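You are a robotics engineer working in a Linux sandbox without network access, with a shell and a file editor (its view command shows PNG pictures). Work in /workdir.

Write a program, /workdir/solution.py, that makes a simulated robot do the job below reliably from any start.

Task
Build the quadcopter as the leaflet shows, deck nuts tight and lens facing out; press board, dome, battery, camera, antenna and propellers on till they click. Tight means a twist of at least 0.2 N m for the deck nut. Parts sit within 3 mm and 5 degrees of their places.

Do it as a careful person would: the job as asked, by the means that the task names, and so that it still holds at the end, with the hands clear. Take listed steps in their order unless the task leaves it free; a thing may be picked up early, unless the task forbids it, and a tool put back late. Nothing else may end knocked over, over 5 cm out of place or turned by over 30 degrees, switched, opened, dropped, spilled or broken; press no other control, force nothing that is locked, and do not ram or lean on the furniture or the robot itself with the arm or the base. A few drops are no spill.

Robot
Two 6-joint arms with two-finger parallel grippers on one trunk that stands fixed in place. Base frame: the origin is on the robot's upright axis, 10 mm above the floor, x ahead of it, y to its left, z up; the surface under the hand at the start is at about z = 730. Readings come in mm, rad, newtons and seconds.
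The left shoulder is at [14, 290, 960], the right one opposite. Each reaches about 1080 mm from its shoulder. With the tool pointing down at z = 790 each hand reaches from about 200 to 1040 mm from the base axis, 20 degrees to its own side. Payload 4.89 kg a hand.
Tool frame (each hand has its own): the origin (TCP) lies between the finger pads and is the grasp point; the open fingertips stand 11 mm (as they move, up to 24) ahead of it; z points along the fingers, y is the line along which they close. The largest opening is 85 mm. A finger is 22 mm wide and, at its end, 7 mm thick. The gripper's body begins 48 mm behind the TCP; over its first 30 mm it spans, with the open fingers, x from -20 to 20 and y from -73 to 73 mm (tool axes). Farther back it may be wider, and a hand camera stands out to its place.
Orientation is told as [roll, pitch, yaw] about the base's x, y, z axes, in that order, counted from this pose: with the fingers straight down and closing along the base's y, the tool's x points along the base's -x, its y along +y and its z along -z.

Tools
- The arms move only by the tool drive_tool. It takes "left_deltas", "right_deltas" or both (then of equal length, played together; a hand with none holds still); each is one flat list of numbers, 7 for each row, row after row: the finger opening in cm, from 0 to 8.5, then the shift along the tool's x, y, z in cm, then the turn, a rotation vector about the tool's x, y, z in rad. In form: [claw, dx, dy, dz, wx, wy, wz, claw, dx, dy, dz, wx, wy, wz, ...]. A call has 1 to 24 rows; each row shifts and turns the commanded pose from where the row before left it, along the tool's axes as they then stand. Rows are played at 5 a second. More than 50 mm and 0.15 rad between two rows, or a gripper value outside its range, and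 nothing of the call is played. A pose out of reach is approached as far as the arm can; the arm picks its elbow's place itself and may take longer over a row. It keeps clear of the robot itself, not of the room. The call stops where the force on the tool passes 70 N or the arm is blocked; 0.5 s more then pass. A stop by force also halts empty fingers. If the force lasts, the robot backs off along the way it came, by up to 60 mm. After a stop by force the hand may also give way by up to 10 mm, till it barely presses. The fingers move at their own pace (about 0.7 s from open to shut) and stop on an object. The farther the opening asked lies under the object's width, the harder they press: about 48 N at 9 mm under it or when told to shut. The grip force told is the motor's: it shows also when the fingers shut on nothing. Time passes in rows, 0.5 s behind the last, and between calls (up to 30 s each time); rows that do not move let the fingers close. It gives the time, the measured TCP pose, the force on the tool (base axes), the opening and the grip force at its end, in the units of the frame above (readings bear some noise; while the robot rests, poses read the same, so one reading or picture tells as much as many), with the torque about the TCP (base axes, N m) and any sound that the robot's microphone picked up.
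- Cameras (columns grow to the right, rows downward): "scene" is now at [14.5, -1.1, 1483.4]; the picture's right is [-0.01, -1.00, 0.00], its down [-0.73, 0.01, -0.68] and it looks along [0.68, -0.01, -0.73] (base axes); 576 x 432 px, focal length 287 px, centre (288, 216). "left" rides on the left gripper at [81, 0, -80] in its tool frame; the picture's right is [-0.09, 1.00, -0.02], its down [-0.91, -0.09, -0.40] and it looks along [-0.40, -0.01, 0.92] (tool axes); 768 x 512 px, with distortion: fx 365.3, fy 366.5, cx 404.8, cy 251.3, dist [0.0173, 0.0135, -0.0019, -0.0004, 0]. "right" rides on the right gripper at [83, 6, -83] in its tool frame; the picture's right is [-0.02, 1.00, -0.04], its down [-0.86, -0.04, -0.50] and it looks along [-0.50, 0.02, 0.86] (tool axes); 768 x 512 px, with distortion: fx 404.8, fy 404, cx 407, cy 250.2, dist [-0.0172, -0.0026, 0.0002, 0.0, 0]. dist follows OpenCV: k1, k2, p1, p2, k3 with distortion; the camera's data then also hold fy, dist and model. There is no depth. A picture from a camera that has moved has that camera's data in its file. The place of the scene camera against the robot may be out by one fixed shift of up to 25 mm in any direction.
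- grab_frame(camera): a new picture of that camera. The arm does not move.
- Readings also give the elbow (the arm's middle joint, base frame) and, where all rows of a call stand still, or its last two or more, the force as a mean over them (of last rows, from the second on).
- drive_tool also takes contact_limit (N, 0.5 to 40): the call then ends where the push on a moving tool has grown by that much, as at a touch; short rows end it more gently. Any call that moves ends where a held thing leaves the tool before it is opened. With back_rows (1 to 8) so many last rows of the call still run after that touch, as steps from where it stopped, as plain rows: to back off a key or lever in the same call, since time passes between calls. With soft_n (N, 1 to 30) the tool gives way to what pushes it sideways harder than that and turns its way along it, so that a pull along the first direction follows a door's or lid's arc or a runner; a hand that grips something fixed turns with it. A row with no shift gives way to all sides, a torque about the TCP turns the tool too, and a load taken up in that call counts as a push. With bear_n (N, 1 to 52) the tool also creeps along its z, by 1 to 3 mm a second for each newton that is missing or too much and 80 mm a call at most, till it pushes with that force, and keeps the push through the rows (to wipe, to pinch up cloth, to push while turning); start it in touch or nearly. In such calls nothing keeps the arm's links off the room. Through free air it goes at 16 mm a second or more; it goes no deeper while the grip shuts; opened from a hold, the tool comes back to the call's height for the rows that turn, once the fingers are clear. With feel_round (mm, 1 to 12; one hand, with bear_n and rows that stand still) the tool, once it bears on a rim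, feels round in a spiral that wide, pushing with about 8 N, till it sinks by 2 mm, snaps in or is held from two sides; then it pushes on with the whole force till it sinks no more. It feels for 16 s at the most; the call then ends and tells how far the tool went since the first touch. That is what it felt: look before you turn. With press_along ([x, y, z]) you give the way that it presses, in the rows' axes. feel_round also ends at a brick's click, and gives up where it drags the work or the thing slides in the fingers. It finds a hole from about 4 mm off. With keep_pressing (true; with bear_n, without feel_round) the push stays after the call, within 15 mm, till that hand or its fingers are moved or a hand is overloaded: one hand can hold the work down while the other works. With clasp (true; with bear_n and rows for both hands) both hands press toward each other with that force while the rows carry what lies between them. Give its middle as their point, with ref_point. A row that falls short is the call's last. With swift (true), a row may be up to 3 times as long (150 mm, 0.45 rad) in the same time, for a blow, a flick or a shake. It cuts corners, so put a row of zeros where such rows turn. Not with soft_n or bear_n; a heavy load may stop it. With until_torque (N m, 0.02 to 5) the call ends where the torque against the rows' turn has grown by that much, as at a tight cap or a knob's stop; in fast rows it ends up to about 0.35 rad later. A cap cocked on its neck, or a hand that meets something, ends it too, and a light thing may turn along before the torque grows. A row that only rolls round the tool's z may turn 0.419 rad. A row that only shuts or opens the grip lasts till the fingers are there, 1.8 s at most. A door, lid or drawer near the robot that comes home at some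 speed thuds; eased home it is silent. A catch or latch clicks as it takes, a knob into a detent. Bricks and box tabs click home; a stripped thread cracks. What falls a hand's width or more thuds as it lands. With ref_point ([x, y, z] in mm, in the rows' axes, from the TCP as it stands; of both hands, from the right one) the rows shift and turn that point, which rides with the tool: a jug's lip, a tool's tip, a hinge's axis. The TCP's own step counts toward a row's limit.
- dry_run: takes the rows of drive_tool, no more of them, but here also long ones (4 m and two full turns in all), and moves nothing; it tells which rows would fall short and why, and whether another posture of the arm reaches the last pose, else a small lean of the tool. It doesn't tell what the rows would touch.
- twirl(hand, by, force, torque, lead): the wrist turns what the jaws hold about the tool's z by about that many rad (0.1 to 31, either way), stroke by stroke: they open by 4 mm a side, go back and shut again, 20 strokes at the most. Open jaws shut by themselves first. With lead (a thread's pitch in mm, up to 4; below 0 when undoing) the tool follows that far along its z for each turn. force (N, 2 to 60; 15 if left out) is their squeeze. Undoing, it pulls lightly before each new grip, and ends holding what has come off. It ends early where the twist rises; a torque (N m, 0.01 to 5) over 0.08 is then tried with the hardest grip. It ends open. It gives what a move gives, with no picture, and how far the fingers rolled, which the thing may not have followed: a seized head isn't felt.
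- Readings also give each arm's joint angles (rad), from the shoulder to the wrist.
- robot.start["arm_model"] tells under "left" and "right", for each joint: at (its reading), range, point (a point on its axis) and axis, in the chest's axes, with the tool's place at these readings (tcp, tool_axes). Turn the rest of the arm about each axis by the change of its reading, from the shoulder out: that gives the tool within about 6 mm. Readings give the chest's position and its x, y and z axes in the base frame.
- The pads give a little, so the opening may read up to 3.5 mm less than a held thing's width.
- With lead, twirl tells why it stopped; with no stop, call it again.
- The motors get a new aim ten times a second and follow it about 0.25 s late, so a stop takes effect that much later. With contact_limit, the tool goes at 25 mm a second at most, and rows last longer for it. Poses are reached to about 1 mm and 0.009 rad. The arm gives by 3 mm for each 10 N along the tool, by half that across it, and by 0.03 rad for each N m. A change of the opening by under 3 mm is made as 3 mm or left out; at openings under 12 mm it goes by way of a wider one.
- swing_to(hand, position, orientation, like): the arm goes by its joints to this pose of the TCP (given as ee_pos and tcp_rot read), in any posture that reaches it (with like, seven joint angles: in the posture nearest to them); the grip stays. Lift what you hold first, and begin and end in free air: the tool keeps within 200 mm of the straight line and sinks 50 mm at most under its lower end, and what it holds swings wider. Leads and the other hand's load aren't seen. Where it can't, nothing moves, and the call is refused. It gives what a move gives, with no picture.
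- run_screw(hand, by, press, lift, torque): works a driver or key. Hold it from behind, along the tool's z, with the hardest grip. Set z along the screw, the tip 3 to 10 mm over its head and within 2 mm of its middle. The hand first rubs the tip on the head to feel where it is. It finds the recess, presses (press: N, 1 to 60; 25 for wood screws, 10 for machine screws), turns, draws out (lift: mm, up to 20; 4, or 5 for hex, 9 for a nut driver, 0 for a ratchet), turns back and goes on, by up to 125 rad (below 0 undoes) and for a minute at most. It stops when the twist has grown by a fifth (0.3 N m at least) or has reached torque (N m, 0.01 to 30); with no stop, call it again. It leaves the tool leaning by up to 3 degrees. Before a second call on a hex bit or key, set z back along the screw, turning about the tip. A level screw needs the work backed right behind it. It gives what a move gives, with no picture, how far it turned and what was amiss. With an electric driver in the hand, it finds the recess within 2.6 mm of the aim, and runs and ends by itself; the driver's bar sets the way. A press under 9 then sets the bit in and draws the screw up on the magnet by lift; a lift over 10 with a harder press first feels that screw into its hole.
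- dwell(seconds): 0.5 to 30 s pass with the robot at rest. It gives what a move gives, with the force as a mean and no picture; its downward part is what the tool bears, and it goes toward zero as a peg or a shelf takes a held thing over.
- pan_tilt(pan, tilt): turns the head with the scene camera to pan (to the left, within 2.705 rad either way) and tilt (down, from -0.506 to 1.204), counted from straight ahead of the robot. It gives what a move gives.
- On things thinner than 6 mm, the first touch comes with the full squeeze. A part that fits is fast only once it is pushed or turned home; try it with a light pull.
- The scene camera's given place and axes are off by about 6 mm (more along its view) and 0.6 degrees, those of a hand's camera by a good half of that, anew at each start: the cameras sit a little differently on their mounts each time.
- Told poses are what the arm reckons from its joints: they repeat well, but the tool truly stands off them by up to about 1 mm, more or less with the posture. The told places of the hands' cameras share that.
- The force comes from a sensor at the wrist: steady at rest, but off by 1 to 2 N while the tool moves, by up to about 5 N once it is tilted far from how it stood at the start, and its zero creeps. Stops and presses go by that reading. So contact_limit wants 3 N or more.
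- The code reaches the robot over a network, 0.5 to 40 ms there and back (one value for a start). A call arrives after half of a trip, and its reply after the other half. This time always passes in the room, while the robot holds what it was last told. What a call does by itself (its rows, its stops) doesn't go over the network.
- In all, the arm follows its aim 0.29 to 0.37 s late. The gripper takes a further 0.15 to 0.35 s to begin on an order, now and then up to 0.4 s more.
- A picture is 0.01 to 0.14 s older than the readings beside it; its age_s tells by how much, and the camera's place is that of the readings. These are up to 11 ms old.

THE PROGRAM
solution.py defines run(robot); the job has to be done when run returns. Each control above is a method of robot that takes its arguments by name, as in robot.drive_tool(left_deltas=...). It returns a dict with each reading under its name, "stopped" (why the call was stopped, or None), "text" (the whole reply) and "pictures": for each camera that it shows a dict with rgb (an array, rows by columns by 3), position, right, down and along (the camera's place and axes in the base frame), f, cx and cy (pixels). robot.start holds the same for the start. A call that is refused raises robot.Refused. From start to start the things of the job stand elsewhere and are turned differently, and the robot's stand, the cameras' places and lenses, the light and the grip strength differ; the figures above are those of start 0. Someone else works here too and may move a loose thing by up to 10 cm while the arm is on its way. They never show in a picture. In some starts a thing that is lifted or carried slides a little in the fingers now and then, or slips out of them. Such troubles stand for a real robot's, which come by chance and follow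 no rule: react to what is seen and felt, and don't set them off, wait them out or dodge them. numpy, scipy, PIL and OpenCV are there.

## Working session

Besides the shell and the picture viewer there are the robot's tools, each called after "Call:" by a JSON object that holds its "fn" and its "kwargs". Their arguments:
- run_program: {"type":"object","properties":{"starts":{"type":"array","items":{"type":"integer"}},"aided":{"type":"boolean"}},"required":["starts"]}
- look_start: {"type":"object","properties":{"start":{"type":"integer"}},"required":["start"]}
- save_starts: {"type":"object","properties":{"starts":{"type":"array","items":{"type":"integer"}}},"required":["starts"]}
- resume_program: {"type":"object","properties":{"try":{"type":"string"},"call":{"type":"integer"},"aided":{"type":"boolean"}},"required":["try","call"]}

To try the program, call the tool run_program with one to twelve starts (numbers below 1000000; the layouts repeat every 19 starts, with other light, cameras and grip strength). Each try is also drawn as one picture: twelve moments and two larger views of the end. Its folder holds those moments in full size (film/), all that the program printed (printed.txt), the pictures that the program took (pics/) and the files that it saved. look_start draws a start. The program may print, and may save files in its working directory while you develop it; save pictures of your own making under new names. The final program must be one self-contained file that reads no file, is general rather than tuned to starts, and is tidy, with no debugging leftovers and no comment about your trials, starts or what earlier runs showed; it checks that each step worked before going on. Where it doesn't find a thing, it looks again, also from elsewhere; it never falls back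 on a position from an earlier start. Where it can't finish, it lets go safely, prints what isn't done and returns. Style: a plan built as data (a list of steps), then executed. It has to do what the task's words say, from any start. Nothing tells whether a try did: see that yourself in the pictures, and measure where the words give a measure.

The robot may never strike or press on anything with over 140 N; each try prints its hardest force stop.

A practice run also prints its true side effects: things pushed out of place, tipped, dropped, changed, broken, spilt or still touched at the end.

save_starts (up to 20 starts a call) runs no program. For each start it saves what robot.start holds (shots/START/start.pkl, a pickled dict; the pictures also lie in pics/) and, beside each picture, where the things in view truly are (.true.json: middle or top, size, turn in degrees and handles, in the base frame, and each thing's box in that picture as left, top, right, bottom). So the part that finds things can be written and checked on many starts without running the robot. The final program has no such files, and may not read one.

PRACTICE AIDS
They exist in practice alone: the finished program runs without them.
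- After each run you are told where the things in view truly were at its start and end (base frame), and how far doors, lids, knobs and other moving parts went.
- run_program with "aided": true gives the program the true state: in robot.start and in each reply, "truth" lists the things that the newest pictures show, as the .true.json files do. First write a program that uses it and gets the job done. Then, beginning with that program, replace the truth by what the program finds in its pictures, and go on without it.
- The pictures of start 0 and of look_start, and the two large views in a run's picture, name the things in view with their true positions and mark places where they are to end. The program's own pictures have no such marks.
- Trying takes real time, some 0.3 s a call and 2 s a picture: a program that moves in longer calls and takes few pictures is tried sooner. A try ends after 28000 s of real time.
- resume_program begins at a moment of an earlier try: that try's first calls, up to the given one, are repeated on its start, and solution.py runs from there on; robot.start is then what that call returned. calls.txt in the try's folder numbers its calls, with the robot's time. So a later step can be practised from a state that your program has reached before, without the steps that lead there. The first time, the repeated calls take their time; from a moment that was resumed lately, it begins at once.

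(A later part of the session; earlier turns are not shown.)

Call:
{"fn": "run_program", "kwargs": {"starts": [0], "aided": true}}

```text
start 0: the program ran to its end; ended at 409 s after 226 calls; force stops 0; side effects: none; picture: runs/009_start0/film.png
truly, at the start (base frame, mm): quadcopter frame middle [844.0, -77.0, 746.0], turned 83.0 degrees; red motor arm middle [692.0, 376.0, 747.0], turned 64.0 degrees; yellow motor arm middle [676.0, 31.0, 747.0], turned -19.0 degrees; red motor arm middle [770.0, 58.0, 747.0], turned -91.0 degrees; yellow motor arm middle [547.0, 11.0, 747.0], turned 92.0 degrees; deck plate middle [676.0, -112.0, 738.0], turned -135.0 degrees; deck nut middle [885.0, 273.0, 737.0], turned -125.0 degrees; deck nut middle [650.0, 262.0, 737.0], turned 72.0 degrees; flight board middle [847.0, 103.0, 736.0], turned -124.0 degrees; clear dome middle [572.0, -195.0, 747.0], turned -22.0 degrees; flight battery middle [741.0, -334.0, 741.0], turned 108.0 degrees; flight camera middle [778.0, -211.0, 741.0], turned -100.0 degrees; stub antenna middle [632.0, -422.0, 737.0], turned 111.0 degrees; red propeller middle [513.0, -283.0, 738.0], turned -89.0 degrees; yellow propeller middle [680.0, -250.0, 738.0], turned -25.0 degrees; red propeller middle [837.0, -304.0, 738.0], turned -93.0 degrees
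truly, at the end (base frame, mm): quadcopter frame middle [823.0, -108.0, 746.0], turned 76.0 degrees; red motor arm middle [869.0, -168.0, 753.0], turned -57.0 degrees; yellow motor arm middle [891.0, -73.0, 753.0], turned 34.0 degrees; red motor arm middle [796.0, -53.0, 753.0], turned 124.0 degrees; yellow motor arm middle [772.0, -141.0, 750.0], turned -134.0 degrees; deck plate middle [847.0, -75.0, 762.0], turned -142.0 degrees; deck nut middle [885.0, 273.0, 737.0], turned -125.0 degrees; deck nut middle [796.0, -102.0, 766.0], turned 114.0 degrees; flight board middle [842.0, -74.0, 769.0], turned -142.0 degrees; clear dome middle [844.0, -71.0, 778.0], turned -51.0 degrees; flight battery middle [768.0, -95.0, 754.0], turned 76.0 degrees; flight camera middle [902.0, -127.0, 756.0], turned 76.0 degrees; red propeller middle [513.0, -283.0, 738.0], turned -89.0 degrees; yellow propeller middle [732.0, -199.0, 738.0], turned 18.0 degrees; red propeller middle [837.0, -304.0, 738.0], turned -93.0 degrees; yellow propeller middle [743.0, -405.0, 738.0], turned -16.0 degrees
8.5  
[203] press 30 [ 1.76  0.02  4.23  0.35 -0.87  0.04] 
[204]     . r 319.1 [ 744.3 -167.7  798.1] F [-5.4  0.1 40.9] Tz 0.11 w 15.6 47.3  
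[204] press 40 [ 2.41  0.3   4.24  0.41 -1.16  0.04] 
[205]     . r 321.4 [ 744.7 -166.3  797.6] F [-7.7  1.9 49.5] Tz 0.14 w 15.6 48.2  
[205] press 50 [ 3.58  1.36  3.75  0.64 -1.33  0.1 ] 
[206]     . r 322.4 [ 741.7 -168.   798.3] F [-2.   0.6 13.6] Tz 0.02 w 15.6 48.2  
[207]     . r 324.6 [ 742.1 -167.7  797.9] F [-0.3 -0.6  1.1] Tz 0.01 w 24.4 0.1  
[208]     . r 326.1 [ 741.4 -168.7  836.5] F [-0.1 -0.2  0. ] Tz 0.04 w 24.4 0.1  
[209] AFTER yp [ 834.41 -109.4   730.68    0.01    0.15  -11.65] [-0.05  0.11 -0.59  0.45  0.32  1.63] -0.005
[209] ===== nut
[210]     . r 328.6 [773.2 116.1 841.9] F [-0.5 -0.9  0.4] Tz -0.02 w 31.7 0.0  
[211] nut A [698.86 120.05 730.6   -0.    -0.02  -0.2 ] 0.765
[212]     . r 330.3 [699.2 120.  784.9] F [-0.4 -0.3  1. ] Tz 0.02 w 31.7 0.1  
[213] nut AB [698.79 120.01 731.65  -0.02   0.01   0.99] 0.697
[214]     . r 332.0 [699.3 120.1 759.9] F [-0.4 -0.5  0.6] Tz 0.04 w 31.2 0.1  
[215]     . r 334.1 [699.3 120.1 760. ] F [-0.2 -0.3  1.1] Tz 0.03 w 18.5 48.4  
[216] nut C [698.56 119.95 731.64  -0.01   0.06   3.49] 0.68 inhand [-0.76 -0.12  0.09  0.17 -0.02  2.36]
[217]     . r 335.4 [699.1 120.1 784.7] F [-0.1 -0.6 -0.2] Tz 0.01 w 18.5 48.1  
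[218]     . r 338.0 [ 797.4 -102.2  806. ] F [-0.1 -0.2  0.6] Tz 0.01 w 18.5 48.0  
[219] frame [ 834.2  -109.59  731.2    -0.02    0.12  -11.67] 0.259 held change [ 0.02 -0.   -0.   -0.    0.    0.01] 0.584
[220]     . r 339.7 [ 797.4 -102.   794.8] F [-0.1 -0.4  0.8] Tz 0.03 w 18.5 48.0  
[220] above [-0.19 -0.17  8.61  0.09 -0.03 -0.17]
[221]     . r 341.0 [ 797.1 -102.   791.5] F [-0.1 -0.5  0.9] Tz 0.02 w 18.5 47.6 stopped in row 4 (right hand): the force on the tool changed by as much as was asked; the  
[221] gap [-0.48 -0.29  5.31 -0.03 -0.02 -0.17]
[222]     . r 342.8 [ 797.2 -101.9  791.5] F [-3.6 -1.   3.3] Tz 0.03 w 18.5 47.6  
[222] gap [-0.4  -0.17  5.31 -0.03 -0.02 -0.17]
[223]     . r 406.6 [ 796.9 -101.   791. ] F [-0.1 -0.3  0. ] Tz 0.01 w 28.4 0.1  {'fingers rolled': 17.802, 'strokes': 7}
[223] gap [   0.14    1.66    4.82    0.18    0.14 -119.97]
[224]     . r 408.1 [ 796.9 -101.   791.1] F [ 0.  -0.4 -0.1] Tz 0.02 w 28.4 0.0  
[225]     . r 409.5 [ 796.9 -101.1  836.9] F [ 0.  -0.8 -0.3] Tz 0.0 w 28.4 0.0  
[226] AFTER nut [ 834.03 -110.29  731.21    0.1     0.08  -13.33] [-0.01 -0.21  3.34 -3.05  0.04 -2.27] 0.773
```

```bash
cd /workdir; grep -av "     \. " runs/009_start0/printed.txt | grep -av " A \[" | cut -c1-170 | head -120
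```

```text
[18] frame AB [854.61 -78.93 731.12  -0.02   0.04  -7.58] 0.515
[21] frame C [854.8  -79.51 731.15  -0.16   0.03  -7.61] 0.508 inhand [ 0.77 -0.2  -0.21  0.02 -0.14  0.07]
[26] ===== arm
[30] arm AB [771.27  94.41 733.27  -7.34  -7.03 -90.86] 0.721
[33] arm C [772.68  94.38 733.38  -7.13  -6.99 -91.6 ] 0.701 inhand [-0.05  0.48  0.3  -0.07  0.07 -0.4 ]
[37] frame [ 831.91 -111.58  730.8    -0.01    0.01  -11.86] 0.329 held change [-0.1  -0.11 -0.01  0.1   0.03  0.11] 0.665
[38] above [ 0.4  -0.19  9.04  0.14 -0.19  0.14]
[39] gap [ 0.19 -0.35  0.38 -0.27  0.1   0.19]
[42] AFTER arm [ 832.29 -111.2   730.66    0.     -0.    -11.89] [-0.03 -0.34  0.3   0.2   0.22  0.15] 0.735
[42] ===== arm
[46] arm AB [641.46  42.92 732.99  -1.61  -8.75 -19.55] 0.692
[49] arm C [641.73  42.84 733.07  -1.62  -8.77 -19.65] 0.666 inhand [-0.33 -0.12  0.19  0.01  0.12 -0.11]
[52] frame [ 832.01 -111.21  730.66    0.01    0.08  -11.96] 0.391 held change [-0.01 -0.01  0.04  0.02  0.03 -0.02] 0.665
[53] above [-0.11  0.03  9.39 -0.14  0.1   0.07]
[54] gap [-0.21  0.29  0.48 -0.14  0.21  0.07]
[57] AFTER arm [ 831.71 -111.17  730.45    0.04    0.08  -11.95] [-0.07  0.16  0.22 -0.32  0.13  0.13] 0.735
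[57] ===== arm
[61] arm AB [653.5  179.27 733.63  -0.16  -8.54  -0.3 ] 0.681
[64] arm C [653.55 178.78 733.7   -0.08  -8.4   -0.28] 0.647 inhand [ 0.14 -0.13  0.02  0.06  0.16 -0.12]
[67] frame [ 832.08 -110.55  730.99   -0.08   -0.08  -11.84] 0.563 held change [ 0.03  0.05  0.03  0.08  0.07 -0.03] 0.634
[68] above [-0.   -0.12  9.5  -0.03  0.22  0.03]
[69] gap [-0.14 -0.07  0.46  0.25  0.05 -0.03]
[72] AFTER arm [ 831.99 -110.56  730.93   -0.09   -0.12  -11.81] [-0.4   0.22  0.5   0.08  0.88  0.03] 0.65
[72] ===== cam
[76] cam AB [ 781.82 -212.36  731.23   -0.09    0.04  169.36] 0.573
[79] cam C [ 781.85 -212.04  731.21   -0.01    0.04  168.92] 0.472 inhand [-0.07  0.19  0.32  0.16  0.06 -0.32]
[83] frame [ 832.09 -110.7   730.85   -0.01    0.04  -11.8 ] 0.376 held change [-0.02 -0.04  0.01 -0.01 -0.06  0.03] 0.534
[84] above [ 0.78  0.03  7.32 -0.24 -0.38  0.02]
[85] gap [ 0.82  0.05  1.72 -0.24 -0.27  0.14]
[86] press 10 [ 2.23  0.21 -0.78 -0.07 -0.44  0.02] 
[87] press 20 [ 3.6   0.03 -2.38  0.05 -0.61  0.02] 
[88] press 30 [ 3.49  0.13 -2.58  0.05 -0.44  0.02] 
[89] press 40 [ 3.56  0.22 -2.58  0.05 -0.61  0.02] 
[90] press 50 [ 3.7   0.36 -2.68  0.05 -0.55  0.02] 
[94] AFTER cam [ 831.1  -110.47  730.83   -0.17   -0.31  -11.96] [-0.11  0.21  1.35 -0.04  1.52 -0.85] 0.528
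[94] ===== arm
[99] arm AB [548.85 -25.97 733.47   7.25  -7.28  91.94] 0.651
[102] arm C [549.63 -25.95 733.52   6.92  -7.25  93.06] 0.48 inhand [ 0.61 -1.85  0.22 -0.17  0.11  1.28]
[105] frame [ 831.65 -110.66  730.96   -0.21    0.02  -11.8 ] 0.622 held change [-0.13 -0.08 -0.01 -0.06  0.1   0.15] 0.404
[106] above [-0.37 -0.3   9.11  0.02  0.06  0.03]
[107] gap [-0.65 -0.36  7.61  0.02  0.06  0.03]
[110] AFTER arm [ 831.73 -110.7   730.66   -0.2     0.09  -11.74] [ 0.17  0.37 -1.43 -1.39 -1.22 -1.03] 0.202
[110] ===== plate
[114] plate AB [ 675.77 -111.74  731.34    0.09    0.    -45.6 ] 0.628
[117] plate C [ 675.7  -112.38  731.34    0.08    0.    -45.52] 0.616 inhand [ 0.36 -0.15 -0.66  0.18 -0.09 -0.08]
[120] frame [ 831.34 -110.24  730.65   -0.06   -0.1   -11.59] 0.599 held change [-0.05  0.01 -0.01  0.06  0.07  0.05] 0.603
[121] above [ 0.27 -0.45 12.61  0.01  0.08 -0.35]
[122] gap [ 0.29 -0.55  7.91  0.01  0.08 -0.35]
[125] AFTER plate [ 831.25 -110.72  730.46   -0.05   -0.24  -11.71] [ 0.12  0.38  0.61  2.38 -1.51 -0.37] 0.076
[125] ===== board
[129] board AB [599.07  50.   731.09  -0.01  -0.04 -34.14] 0.457
[132] board C [599.13  49.61 731.09  -0.01  -0.07 -33.9 ] 0.458 inhand [ 0.21 -0.1  -0.43 -0.04 -0.09  0.15]
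[135] frame [ 831.25 -110.57  730.57   -0.13   -0.1   -11.64] 0.366 held change [-0.01 -0.05 -0.01 -0.   -0.02 -0.09] 0.6
[136] above [ 0.62  0.16 13.08  0.25 -0.11 -0.1 ]
[137] gap [ 0.95  0.37 13.18  0.36 -0.23 -0.1 ]
[138] press 10 [ 0.71  0.28 12.98  0.08 -0.4  -0.1 ] 
[139] press 20 [ 1.76 -0.05 12.38  0.19 -0.28  0.01] 
[140] press 30 [ 1.92  0.46 12.18  0.36 -0.4  -0.1 ] 
[141] press 40 [ 2.6   1.21 11.98  0.59 -0.4   0.01] 
[142] press 50 [ 3.06  1.83 10.58  0.88 -0.51  0.01] 
[146] AFTER board [ 831.59 -110.39  730.34   -0.24   -0.29  -11.66] [-0.1  -0.17 -0.19 -0.4   0.71  1.05] 0.115
[146] ===== dome
[150] dome AB [ 569.53 -196.47  730.83   -0.     -0.      0.74] 0.245
[153] dome C [ 569.87 -196.36  730.83   -0.     -0.01   -0.11] 0.227 inhand [ 0.12  0.34 -0.51  0.06 -0.06 -0.81]
[156] frame [ 831.63 -110.18  730.28   -0.08   -0.14  -11.47] 0.398 held change [ 0.14  0.09 -0.   -0.02 -0.01 -2.61] 0.192
[157] above [ 0.92  1.74 17.77  0.7  -0.17  0.14]
[158] gap [ 0.69  1.05 17.57  0.42 -0.3   0.14]
[159] press 10 [ 0.7   1.33 17.37  0.29 -0.03  0.14] 
[160] press 20 [ 1.19  1.28 17.07  0.62  0.11  0.26] 
[161] press 30 [ 1.69  2.3  16.58  0.93 -0.27  0.14] 
[162] press 40 [ 2.09  2.4  16.28  1.23 -0.48  0.15] 
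[163] press 50 [ 2.97  2.2  13.69  1.67 -1.15  0.04] 
[167] AFTER dome [ 832.49 -110.46  729.88   -0.3    -0.38  -11.69] [ 0.1   0.    0.5   0.02 -0.3  -0.21] 0.055
[167] ===== batt
[171] batt AB [ 740.48 -334.63  731.78   -0.32   -0.31  108.06] 0.671
[174] batt C [ 740.76 -334.65  731.74   -0.3    -0.33  107.76] 0.6 inhand [-0.15 -0.37  0.06 -0.22  0.17 -0.09]
[177] frame [ 832.66 -110.63  729.81   -0.15   -0.2   -11.81] 0.125 held change [-0.01  0.15 -0.04  0.18 -0.02  0.16] 0.593
[178] above [-0.42  0.21  6.65 -0.23  0.14  0.07]
[179] gap [-0.29  0.33  6.15 -0.23  0.03  0.07]
[180] press 10 [ 0.19  0.03  3.15 -0.23  0.03 -0.1 ] 
[181] press 20 [ 0.62 -0.11  2.96 -0.29  0.03 -0.1 ] 
[182] press 30 [ 0.5  -0.16  1.75 -0.12 -0.09 -0.04] heard: snap
[183] press 40 [ 0.88 -0.6   1.75 -0.35 -0.09 -0.04] 
[184] press 50 [ 1.02 -1.28  1.75 -0.35 -0.09  0.07] 
[188] AFTER batt [ 834.27 -110.07  729.5    -0.18    0.01  -11.98] [-0.12  1.18  0.62  3.33  0.25 -0.12] 0.543
[188] ===== yp
[192] yp AB [ 680.39 -250.22  731.32   -0.01    0.02  -24.83] 0.676
[195] yp C [ 680.65 -249.99  731.29    0.03    0.08  -25.03] 0.661 inhand [ 0.49 -0.13 -0.16  0.2  -0.08 -0.18]
[198] frame [ 833.92 -110.24  730.95   -0.07    0.07  -12.11] 0.425 held change [ 0.08 -0.05 -0.03  0.02  0.05 -0.13] 0.6
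[199] above [-0.37 -0.93  9.92 -0.28 -0.02  0.03]
[200] gap [-0.23 -0.54  5.82 -0.28 -0.02  0.03]
[201] press 10 [ 0.15 -0.42  5.33 -0.17 -0.24  0.09] 
[202] press 20 [ 0.94  0.48  4.63  0.23 -0.41 -0.08] 
[203] press 30 [ 1.76  0.02  4.23  0.35 -0.87  0.04] 
[204] press 40 [ 2.41  0.3   4.24  0.41 -1.16  0.04] 
[205] press 50 [ 3.58  1.36  3.75  0.64 -1.33  0.1 ] 
[209] AFTER yp [ 834.41 -109.4   730.68    0.01    0.15  -11.65] [-0.05  0.11 -0.59  0.45  0.32  1.63] -0.005
[209] ===== nut
[213] nut AB [698.79 120.01 731.65  -0.02   0.01   0.99] 0.697
[216] nut C [698.56 119.95 731.64  -0.01   0.06   3.49] 0.68 inhand [-0.76 -0.12  0.09  0.17 -0.02  2.36]
[219] frame [ 834.2  -109.59  731.2    -0.02    0.12  -11.67] 0.259 held change [ 0.02 -0.   -0.   -0.    0.    0.01] 0.584
[220] above [-0.19 -0.17  8.61  0.09 -0.03 -0.17]
[221] gap [-0.48 -0.29  5.31 -0.03 -0.02 -0.17]
[222] gap [-0.4  -0.17  5.31 -0.03 -0.02 -0.17]
[223] gap [   0.14    1.66    4.82    0.18    0.14 -119.97]
[226] AFTER nut [ 834.03 -110.29  731.21    0.1     0.08  -13.33] [-0.01 -0.21  3.34 -3.05  0.04 -2.27] 0.773
```

```bash
cd /workdir; grep -aE "^\[(7[7-9]|8[0-9]|9[0-3]|17[89]|18[0-7]|15[0-4])\]" runs/009_start0/printed.txt | grep -a "     \. " | cut -c1-130; tail -5 runs/009_start0/calls.txt; ls runs/009_start0 | grep -v pkl
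```

```text
[77]     . r 127.2 [ 782.  -212.   761.5] F [-0.4 -0.2  0.7] Tz 0.02 w 31.2 0.1  
[78]     . r 129.2 [ 782.  -212.   761.5] F [-0.3 -0.2  0.7] Tz 0.02 w 19.6 48.3  
[80]     . r 130.5 [ 781.9 -211.7  786.6] F [-0.6 -0.3 -0.2] Tz -0.01 w 19.6 47.6  
[81]     . r 134.1 [ 841.6 -167.   840.4] F [-0.7 -0.8  0.2] Tz 0.01 w 19.6 47.9  
[82]     . r 137.5 [ 897.  -124.5  793.8] F [-0.4 -0.4  0. ] Tz 0.02 w 19.6 48.0  
[84]     . r 138.9 [ 898.1 -124.4  782. ] F [-0.2 -0.2  0.6] Tz 0.04 w 19.6 48.1  
[85]     . r 140.8 [ 898.2 -124.4  776.4] F [-1.3 -0.2  1.8] Tz 0.02 w 19.6 47.5 stopped in row 7 (right hand): the force on the t
[86]     . r 143.0 [ 899.5 -124.6  773.9] F [ 0.9 -0.3 10.4] Tz 0.01 w 19.6 48.2  
[87]     . r 145.3 [ 900.7 -125.1  772.3] F [ 3.8 -2.5 18.9] Tz 0.05 w 19.6 47.1  
[88]     . r 147.5 [ 900.7 -125.   772.1] F [-0.6 -1.4 30. ] Tz 0.03 w 19.6 47.9  
[89]     . r 149.7 [ 900.7 -124.9  772.1] F [-0.1 -1.5 39.7] Tz 0.03 w 19.6 47.5  
[90]     . r 151.9 [ 900.9 -124.8  772. ] F [-2.4 -2.2 50.1] Tz 0.05 w 19.6 47.7  
[91]     . r 153.0 [ 900.7 -124.8  772.2] F [ 4.4  0.1 16.8] Tz 0.02 w 19.6 47.7  
[92]     . r 156.1 [ 899.6 -124.9  774.1] F [-0.3 -0.1  0.4] Tz 0.02 w 27.9 0.1  
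[93]     . r 157.5 [ 897.7 -124.6  807.1] F [-0.1 -0.1 -0.2] Tz 0.01 w 27.9 0.2  
[151]     . r 239.1 [ 569.7 -196.7  755.6] F [ 0.1 -0.3  0.4] Tz 0.02 w 61.2 0.1  
[152]     . r 241.0 [ 569.6 -196.9  756. ] F [ 0.  -0.2  0.5] Tz 0.02 w 46.4 47.5  
[154]     . r 242.3 [ 569.6 -196.8  780.5] F [ 0.3 -0.6 -0.1] Tz 0.01 w 46.4 47.4  
[178]     . r 277.2 [765.7 -96.8 776.5] F [ 0.1 -0.6  1.3] Tz 0.02 w 54.8 47.9  
[179]     . r 278.5 [765.6 -96.7 776. ] F [0.1 0.1 0.4] Tz 0.04 w 54.8 47.6 stopped in row 4 (right hand): the force on the tool c
[180]     . r 280.7 [766.  -96.3 773. ] F [-2.2 -0.9  8.6] Tz -0.05 w 54.8 47.5  
[181]     . r 282.9 [766.2 -95.9 772.8] F [-6.3 -2.8 20.8] Tz -0.07 w 54.8 47.7  
[182]     . r 285.1 [766.3 -96.1 771.6] F [-8.  -3.8 28.4] Tz -0.01 w 54.8 48.0  {'heard': 'snap'}
[183]     . r 287.4 [766.7 -95.8 771.6] F [-7.9 -4.4 39.7] Tz 0.02 w 54.8 47.3  
[184]     . r 289.6 [767.4 -95.8 771.6] F [-10.1  -2.9  49.1] Tz 0.01 w 54.8 48.3  
[185]     . r 290.6 [767.1 -95.8 771.8] F [ 4.7  1.2 13.1] Tz 0.02 w 54.8 47.4  
[186]     . r 292.9 [767.2 -95.8 771.9] F [ 0.3 -0.8  0.6] Tz 0.03 w 63.1 0.1  
[187]     . r 294.3 [764.  -96.7 810. ] F [ 0.  -0.1 -0.2] Tz -0.01 w 63.1 0.0  
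222 342.8 s drive_tool
223 406.6 s twirl
224 408.1 s drive_tool
225 409.5 s drive_tool
226 409.5 s grab_frame
calls.txt
film
film.png
pics
printed.txt
solution.py
```

View /workdir/runs/009_start0/film.png

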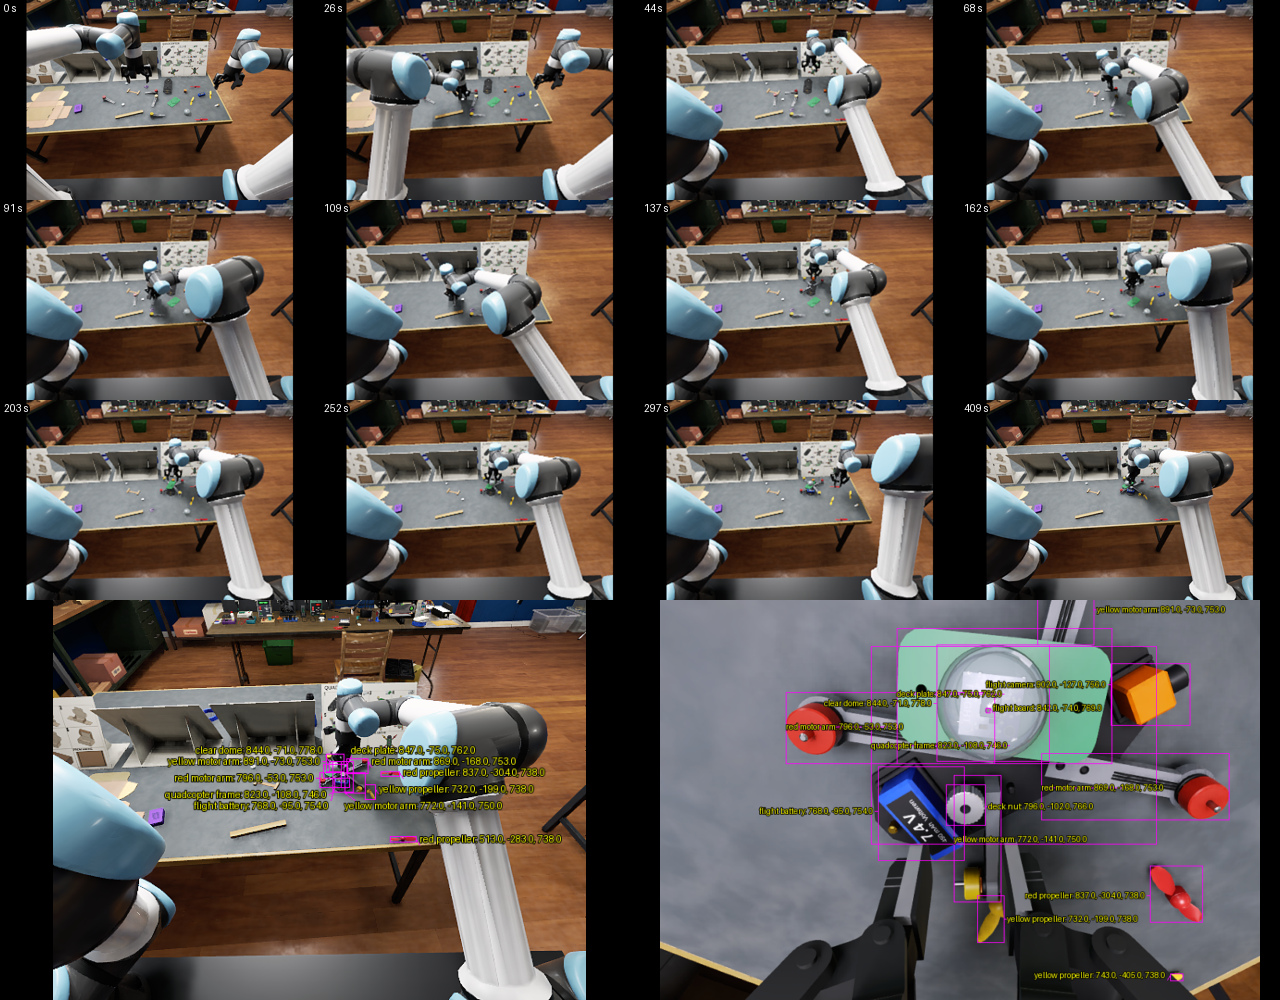

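```bash
cd /workdir && ls && ls src dev runs && cat src/a_geom.py src/b_parts.py
```

```text
dev
pics
runs
shots
solution.py
src
start0
v
dev:
C0.npy
base0.py
cal0.py
dbg.py
m2.py
measure.py
models_p.py
mont.py
o1.py
ortho0.py
t1.py
tab.py
tab.txt
tools.py

runs:
002_start1
003_start0
004_start0
005_start0
006_start0
007_start0
008_start0
009_start0

src:
a_geom.py
b_parts.py
c_view.py
d_hand.py
import itertools
from dataclasses import dataclass, field, replace

import cv2
import numpy as np
from scipy.spatial import ConvexHull
from scipy.spatial.transform import Rotation

# ----------------------------------------------------------------------------
# Poses: 4 x 4 matrices, in mm and rad
# ----------------------------------------------------------------------------


def shift(x=0.0, y=0.0, z=0.0):
    pose = np.eye(4)
    pose[:3, 3] = x, y, z
    return pose


def turn(x=0.0, y=0.0, z=0.0):
    pose = np.eye(4)
    pose[:3, :3] = cv2.Rodrigues(np.array([x, y, z], float))[0]
    return pose


def nudge(six):
    """The pose for a shift and a rotation vector."""
    return shift(*six[:3]) @ turn(*six[3:6])


def inverse(pose):
    back = np.eye(4)
    back[:3, :3] = pose[:3, :3].T
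    back[:3, 3] = -back[:3, :3] @ pose[:3, 3]
    return back


def apply(pose, points):
    return np.asarray(points, float) @ pose[:3, :3].T + pose[:3, 3]


def rotvec(pose):
    return Rotation.from_matrix(pose[:3, :3]).as_rotvec()


def apart(a, b):
    """Distance and angle between two poses."""
    step = inverse(a) @ b
    return norm(step[:3, 3]), norm(rotvec(step))


def heading(pose):
    return float(np.arctan2(pose[1, 0], pose[0, 0]))


def tilt(pose):
    return float(np.arccos(np.clip(pose[2, 2], -1, 1)))


def wrap(angle):
    return (angle + np.pi) % (2 * np.pi) - np.pi


def norm(vector):
    return np.linalg.norm(vector, axis=-1)


def unit(vector):
    return vector / np.maximum(norm(vector), 1e-9)[..., None]


# ----------------------------------------------------------------------------
# Shapes: unions of convex solids, with points sampled along their edges
# ----------------------------------------------------------------------------


def ring(radius, z=0.0, at=(0.0, 0.0), sides=24):
    angle = np.arange(sides) * 2 * np.pi / sides
    return np.c_[at[0] + radius * np.cos(angle), at[1] + radius * np.sin(angle), np.full(sides, z)]


def oblong(half_x, half_y, z=0.0, at=(0.0, 0.0)):
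    return np.array([[at[0] + i * half_x, at[1] + j * half_y, z] for i, j in ((1, 1), (-1, 1), (-1, -1), (1, -1))])


def lathe(profile, at=(0.0, 0.0), sides=24):
    return np.vstack([ring(radius, z, at, sides) for radius, z in profile])


def slab(outline, bottom, top):
    return np.array([[x, y, z] for z in (bottom, top) for x, y in outline])


def block(half_x, half_y, bottom, top, at=(0.0, 0.0), bevel=0.0):
    if not bevel:
        return np.vstack([oblong(half_x, half_y, z, at) for z in (bottom, top)])
    faces = [oblong(half_x - bevel, half_y - bevel, z, at) for z in (bottom, top)]
    for z in (bottom + bevel, top - bevel):
        faces += [oblong(half_x, half_y - bevel, z, at), oblong(half_x - bevel, half_y, z, at)]
    return np.vstack(faces)


def mirrored(outline):
    return list(outline) + [(x, -y) for x, y in outline]


class Shape:
    """Convex solids (each given by its corners), marks (closed outlines on a face, anticlockwise)
    and dim solids, whose edges do not show in pictures."""

    def __init__(self, solids, marks=(), dim=(), scale=1.0, pitch=1.5):
        self.solids = [scale * np.asarray(corners, float) for corners in [*solids, *dim]]
        self.corners = np.vstack(self.solids + [scale * np.asarray(mark, float) for mark in marks])
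        edges, planes, first = [], [], 0
        for index, corners in enumerate(self.solids):
            hull = ConvexHull(corners)
            planes.append(np.unique(hull.equations.round(4), axis=0))
            for face, neighbours in enumerate(hull.neighbors):
                for opposite, other in enumerate(neighbours):
                    left, right = hull.equations[face, :3], hull.equations[other, :3]
                    if face < other and left @ right < 0.9995:
                        a, b = np.delete(hull.simplices[face], opposite) + first
                        edges.append((a, b, left, right, left @ right < 0.8, index))
            first += len(corners)
        for index, mark in enumerate(marks, len(self.solids)):
            normal = unit(np.cross(mark[1] - mark[0], mark[2] - mark[1]))
            edges += [(first + k, first + (k + 1) % len(mark), normal, normal, True, index) for k in range(len(mark))]
            first += len(mark)
        a, b, left, right, sharp, owner = (np.array(column) for column in zip(*edges))
        count = np.maximum(1, np.round(norm(self.corners[a] - self.corners[b]) / pitch)).astype(int)
        edge = np.repeat(np.arange(len(count)), count)
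        self.ends = a[edge], b[edge], np.concatenate([(np.arange(n) + 0.5) / n for n in count])[:, None]
        span = self.corners[b[edge]] - self.corners[a[edge]]
        self.points = self.corners[a[edge]] + self.ends[2] * span
        self.tangents = unit(span)
        self.weights = np.sqrt(norm(span) / count[edge] / pitch)
        self.left, self.right, self.sharp, self.owner = left[edge], right[edge], sharp[edge], owner[edge]
        self.shown = (self.owner < len(solids)) | (self.owner >= len(self.solids))
        self.planes = np.vstack(planes)
        self.firsts = np.cumsum([0] + [len(p) for p in planes[:-1]])
        self.middle = (self.corners.min(0) + self.corners.max(0)) / 2
        self.radius = float(norm(self.corners - self.middle).max())

    def hides(self, points, eye, swell):
        """Which points lie behind the shape, grown by swell, as seen from the eye (all in its own axes)."""
        normals = self.planes[:, :3].T.astype(np.float32)
        height = points.astype(np.float32) @ normals + (self.planes[:, 3] - swell).astype(np.float32)
        rate = (eye - points).astype(np.float32) @ normals
        crossing = -height / np.where(np.abs(rate) < 1e-6, 1e-6, rate)
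        enters = np.maximum.reduceat(np.where(rate < 0, crossing, 0), self.firsts, axis=1)
        leaves = np.minimum.reduceat(np.where(rate < 0, 1, crossing), self.firsts, axis=1)
        return (np.maximum(enters, 0) < leaves).any(axis=1)

    def distance(self, points):
        """How far the points lie outside the shape, at least."""
        height = points @ self.planes[:, :3].T + self.planes[:, 3]
        return np.maximum.reduceat(height, self.firsts, axis=1).min(axis=1)

    def seen_edges(self, eye):
        """Indices of the sampled points on creases and outlines that the eye sees."""
        sight = eye - self.points
        left, right = (sight * self.left).sum(1) > 0, (sight * self.right).sum(1) > 0
        index = np.flatnonzero(self.shown & ((left != right) | (self.sharp & left)))
        return index[~self.hides(self.points[index], eye, -0.12)]


# ----------------------------------------------------------------------------
# The kit at its nominal size; each part's axes stand upright as it sits when fitted
# ----------------------------------------------------------------------------

SIGNS = (1, -1)
CORNERS = tuple(itertools.product(SIGNS, SIGNS))
FRAME_TOP, ARM_TOP, DECK_TOP, BOSS_TOP, MOTOR_TOP = 14.0, 22.0, 27.0, 31.0, 38.2
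HOLES_RADIUS, MOTOR_RADIUS = 30.5, 110.0
STUD_X, CAMERA_X, BATTERY_X, ANTENNA_X = 39.0, 68.0, -69.0, -95.0


def post(radius, bottom, top, at):
    return lathe([(radius, bottom), (radius, top - 0.9), (radius - 0.7, top)], at, 12)


def frame_solids():
    side = [(82, 16), (50, 35), (-85, 35), (-104, 9)]
    outline = side + [(x, -y) for x, y in side[::-1]]
    top = FRAME_TOP
    solids = [post(2.4, top, top + 7.5, np.array(corner) * radius / np.sqrt(2)) for radius in (23, 38) for corner in CORNERS]
    solids += [post(2.3, top, top + 18.5, (sign * STUD_X, 0)) for sign in SIGNS] + [post(3, top, top + 8, (ANTENNA_X, 0))]
    for x, half_x, half_y in ((CAMERA_X, 11.9, 11.9), (BATTERY_X, 13.9, 29.9)):
        for sign in SIGNS:
            solids.append(block(0.95, half_y + 0.95, top, top + 4.8, (x + sign * half_x, 0)))
            solids.append(block(half_x + 0.95, 0.95, top, top + 4.8, (x, sign * half_y)))
    marks = [oblong(3.7, 2.2, top + 0.1, (x, sign * 5)) for x in (CAMERA_X, BATTERY_X) for sign in SIGNS]
    return solids, marks + [slab(outline, top, top)[:8]], [slab(outline, 0, top)]


def arm_solids():
    motor = (MOTOR_RADIUS - HOLES_RADIUS, 0)
    solids = [slab(mirrored([(-14.5, 8.05), (motor[0], 8.05)]), 0, 8), lathe([(14, 0), (14, 8)], motor, 32),
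              lathe([(11.95, 9.4), (11.95, 23.2), (11, 24.2)], motor, 32), post(2, 24.2, 32, motor)]
    marks = [ring(2.7, 8, (sign * 7.5, 0), 12) for sign in SIGNS] + [oblong(22, 2.65, 8.3, (47.5, 0))]
    return solids, marks, [lathe([(5.5, -14), (7.2, 0)], motor, 12), lathe([(10.7, 8), (10.7, 9.4)], motor, 12)]


def plate_solids():
    outline = [(i * (39 + 12 * np.cos(t)), j * (16 + 12 * np.sin(t))) for i, j in CORNERS for t in np.linspace(0, np.pi / 2, 5)]
    solids = [slab(outline, 0, 5), lathe([(21.7, 5), (21.7, 8), (20.7, 9)], sides=40)]
    solids += [post(1.5, 9, 15, 10 * np.array(corner)) for corner in CORNERS]
    return solids, [ring(2.75, 5, (sign * STUD_X, 0), 12) for sign in SIGNS], []


def nut_solids():
    return [lathe([(10.05, 5), (10.05, 14)], sides=40)], [ring(2.7, 14, sides=16)], [lathe([(5.8, 0), (5.8, 5)], sides=12)]


def board_solids():
    feet = [lathe([(4, 0), (4, 7)], 10 * np.array(corner), 16) for corner in CORNERS]
    return feet, [oblong(14, 14, 8.6)], [block(14, 14, 7, 8.6), block(4.2, 4.2, 8.6, 10.8)]


def dome_solids():
    return [lathe([(24.9, 0), (24.9, 16.5), (21.8, 25.1), (13, 30.9), (1, 33.8)], sides=40)], [], []


def battery_solids():
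    return [block(28.05, 12.05, 0, 21, bevel=2)], [oblong(22, 8.9, 21)], []


def camera_solids():
    lens = apply(shift(z=13) @ turn(y=np.pi / 2), lathe([(6, 10), (6, 19)], sides=20))
    return [block(10, 10, 0, 22, bevel=1.5), lens], [], []


def antenna_solids():
    return [lathe([(7.55, 0), (7.55, 8.6)], sides=6), lathe([(7.3, 8.6), (6.3, 14.5), (5.5, 17)]),
            lathe([(6.3, 10), (6.3, 29.9), (4, 34)])], [], []


def propeller_solids(hand):
    blade = []
    for x, half in ((7.6, 3.9), (18.3, 7.1), (28.5, 7.6), (38.7, 5.8), (44.9, 3)):
        pitch = hand * (0.625 - 0.0098 * x)
        blade += [(x, sign * half * np.cos(pitch), 5 + sign * half * np.sin(pitch)) for sign in SIGNS]
        blade += [(x, 0, 5 + sign * 0.8) for sign in SIGNS]
    hub = lathe([(7.95, 0), (7.95, 10.1), (6.65, 13.3), (3.6, 15.4), (0.3, 16)])
    return [hub] + [apply(turn(z=angle), blade) for angle in (0, np.pi)], [], []
```

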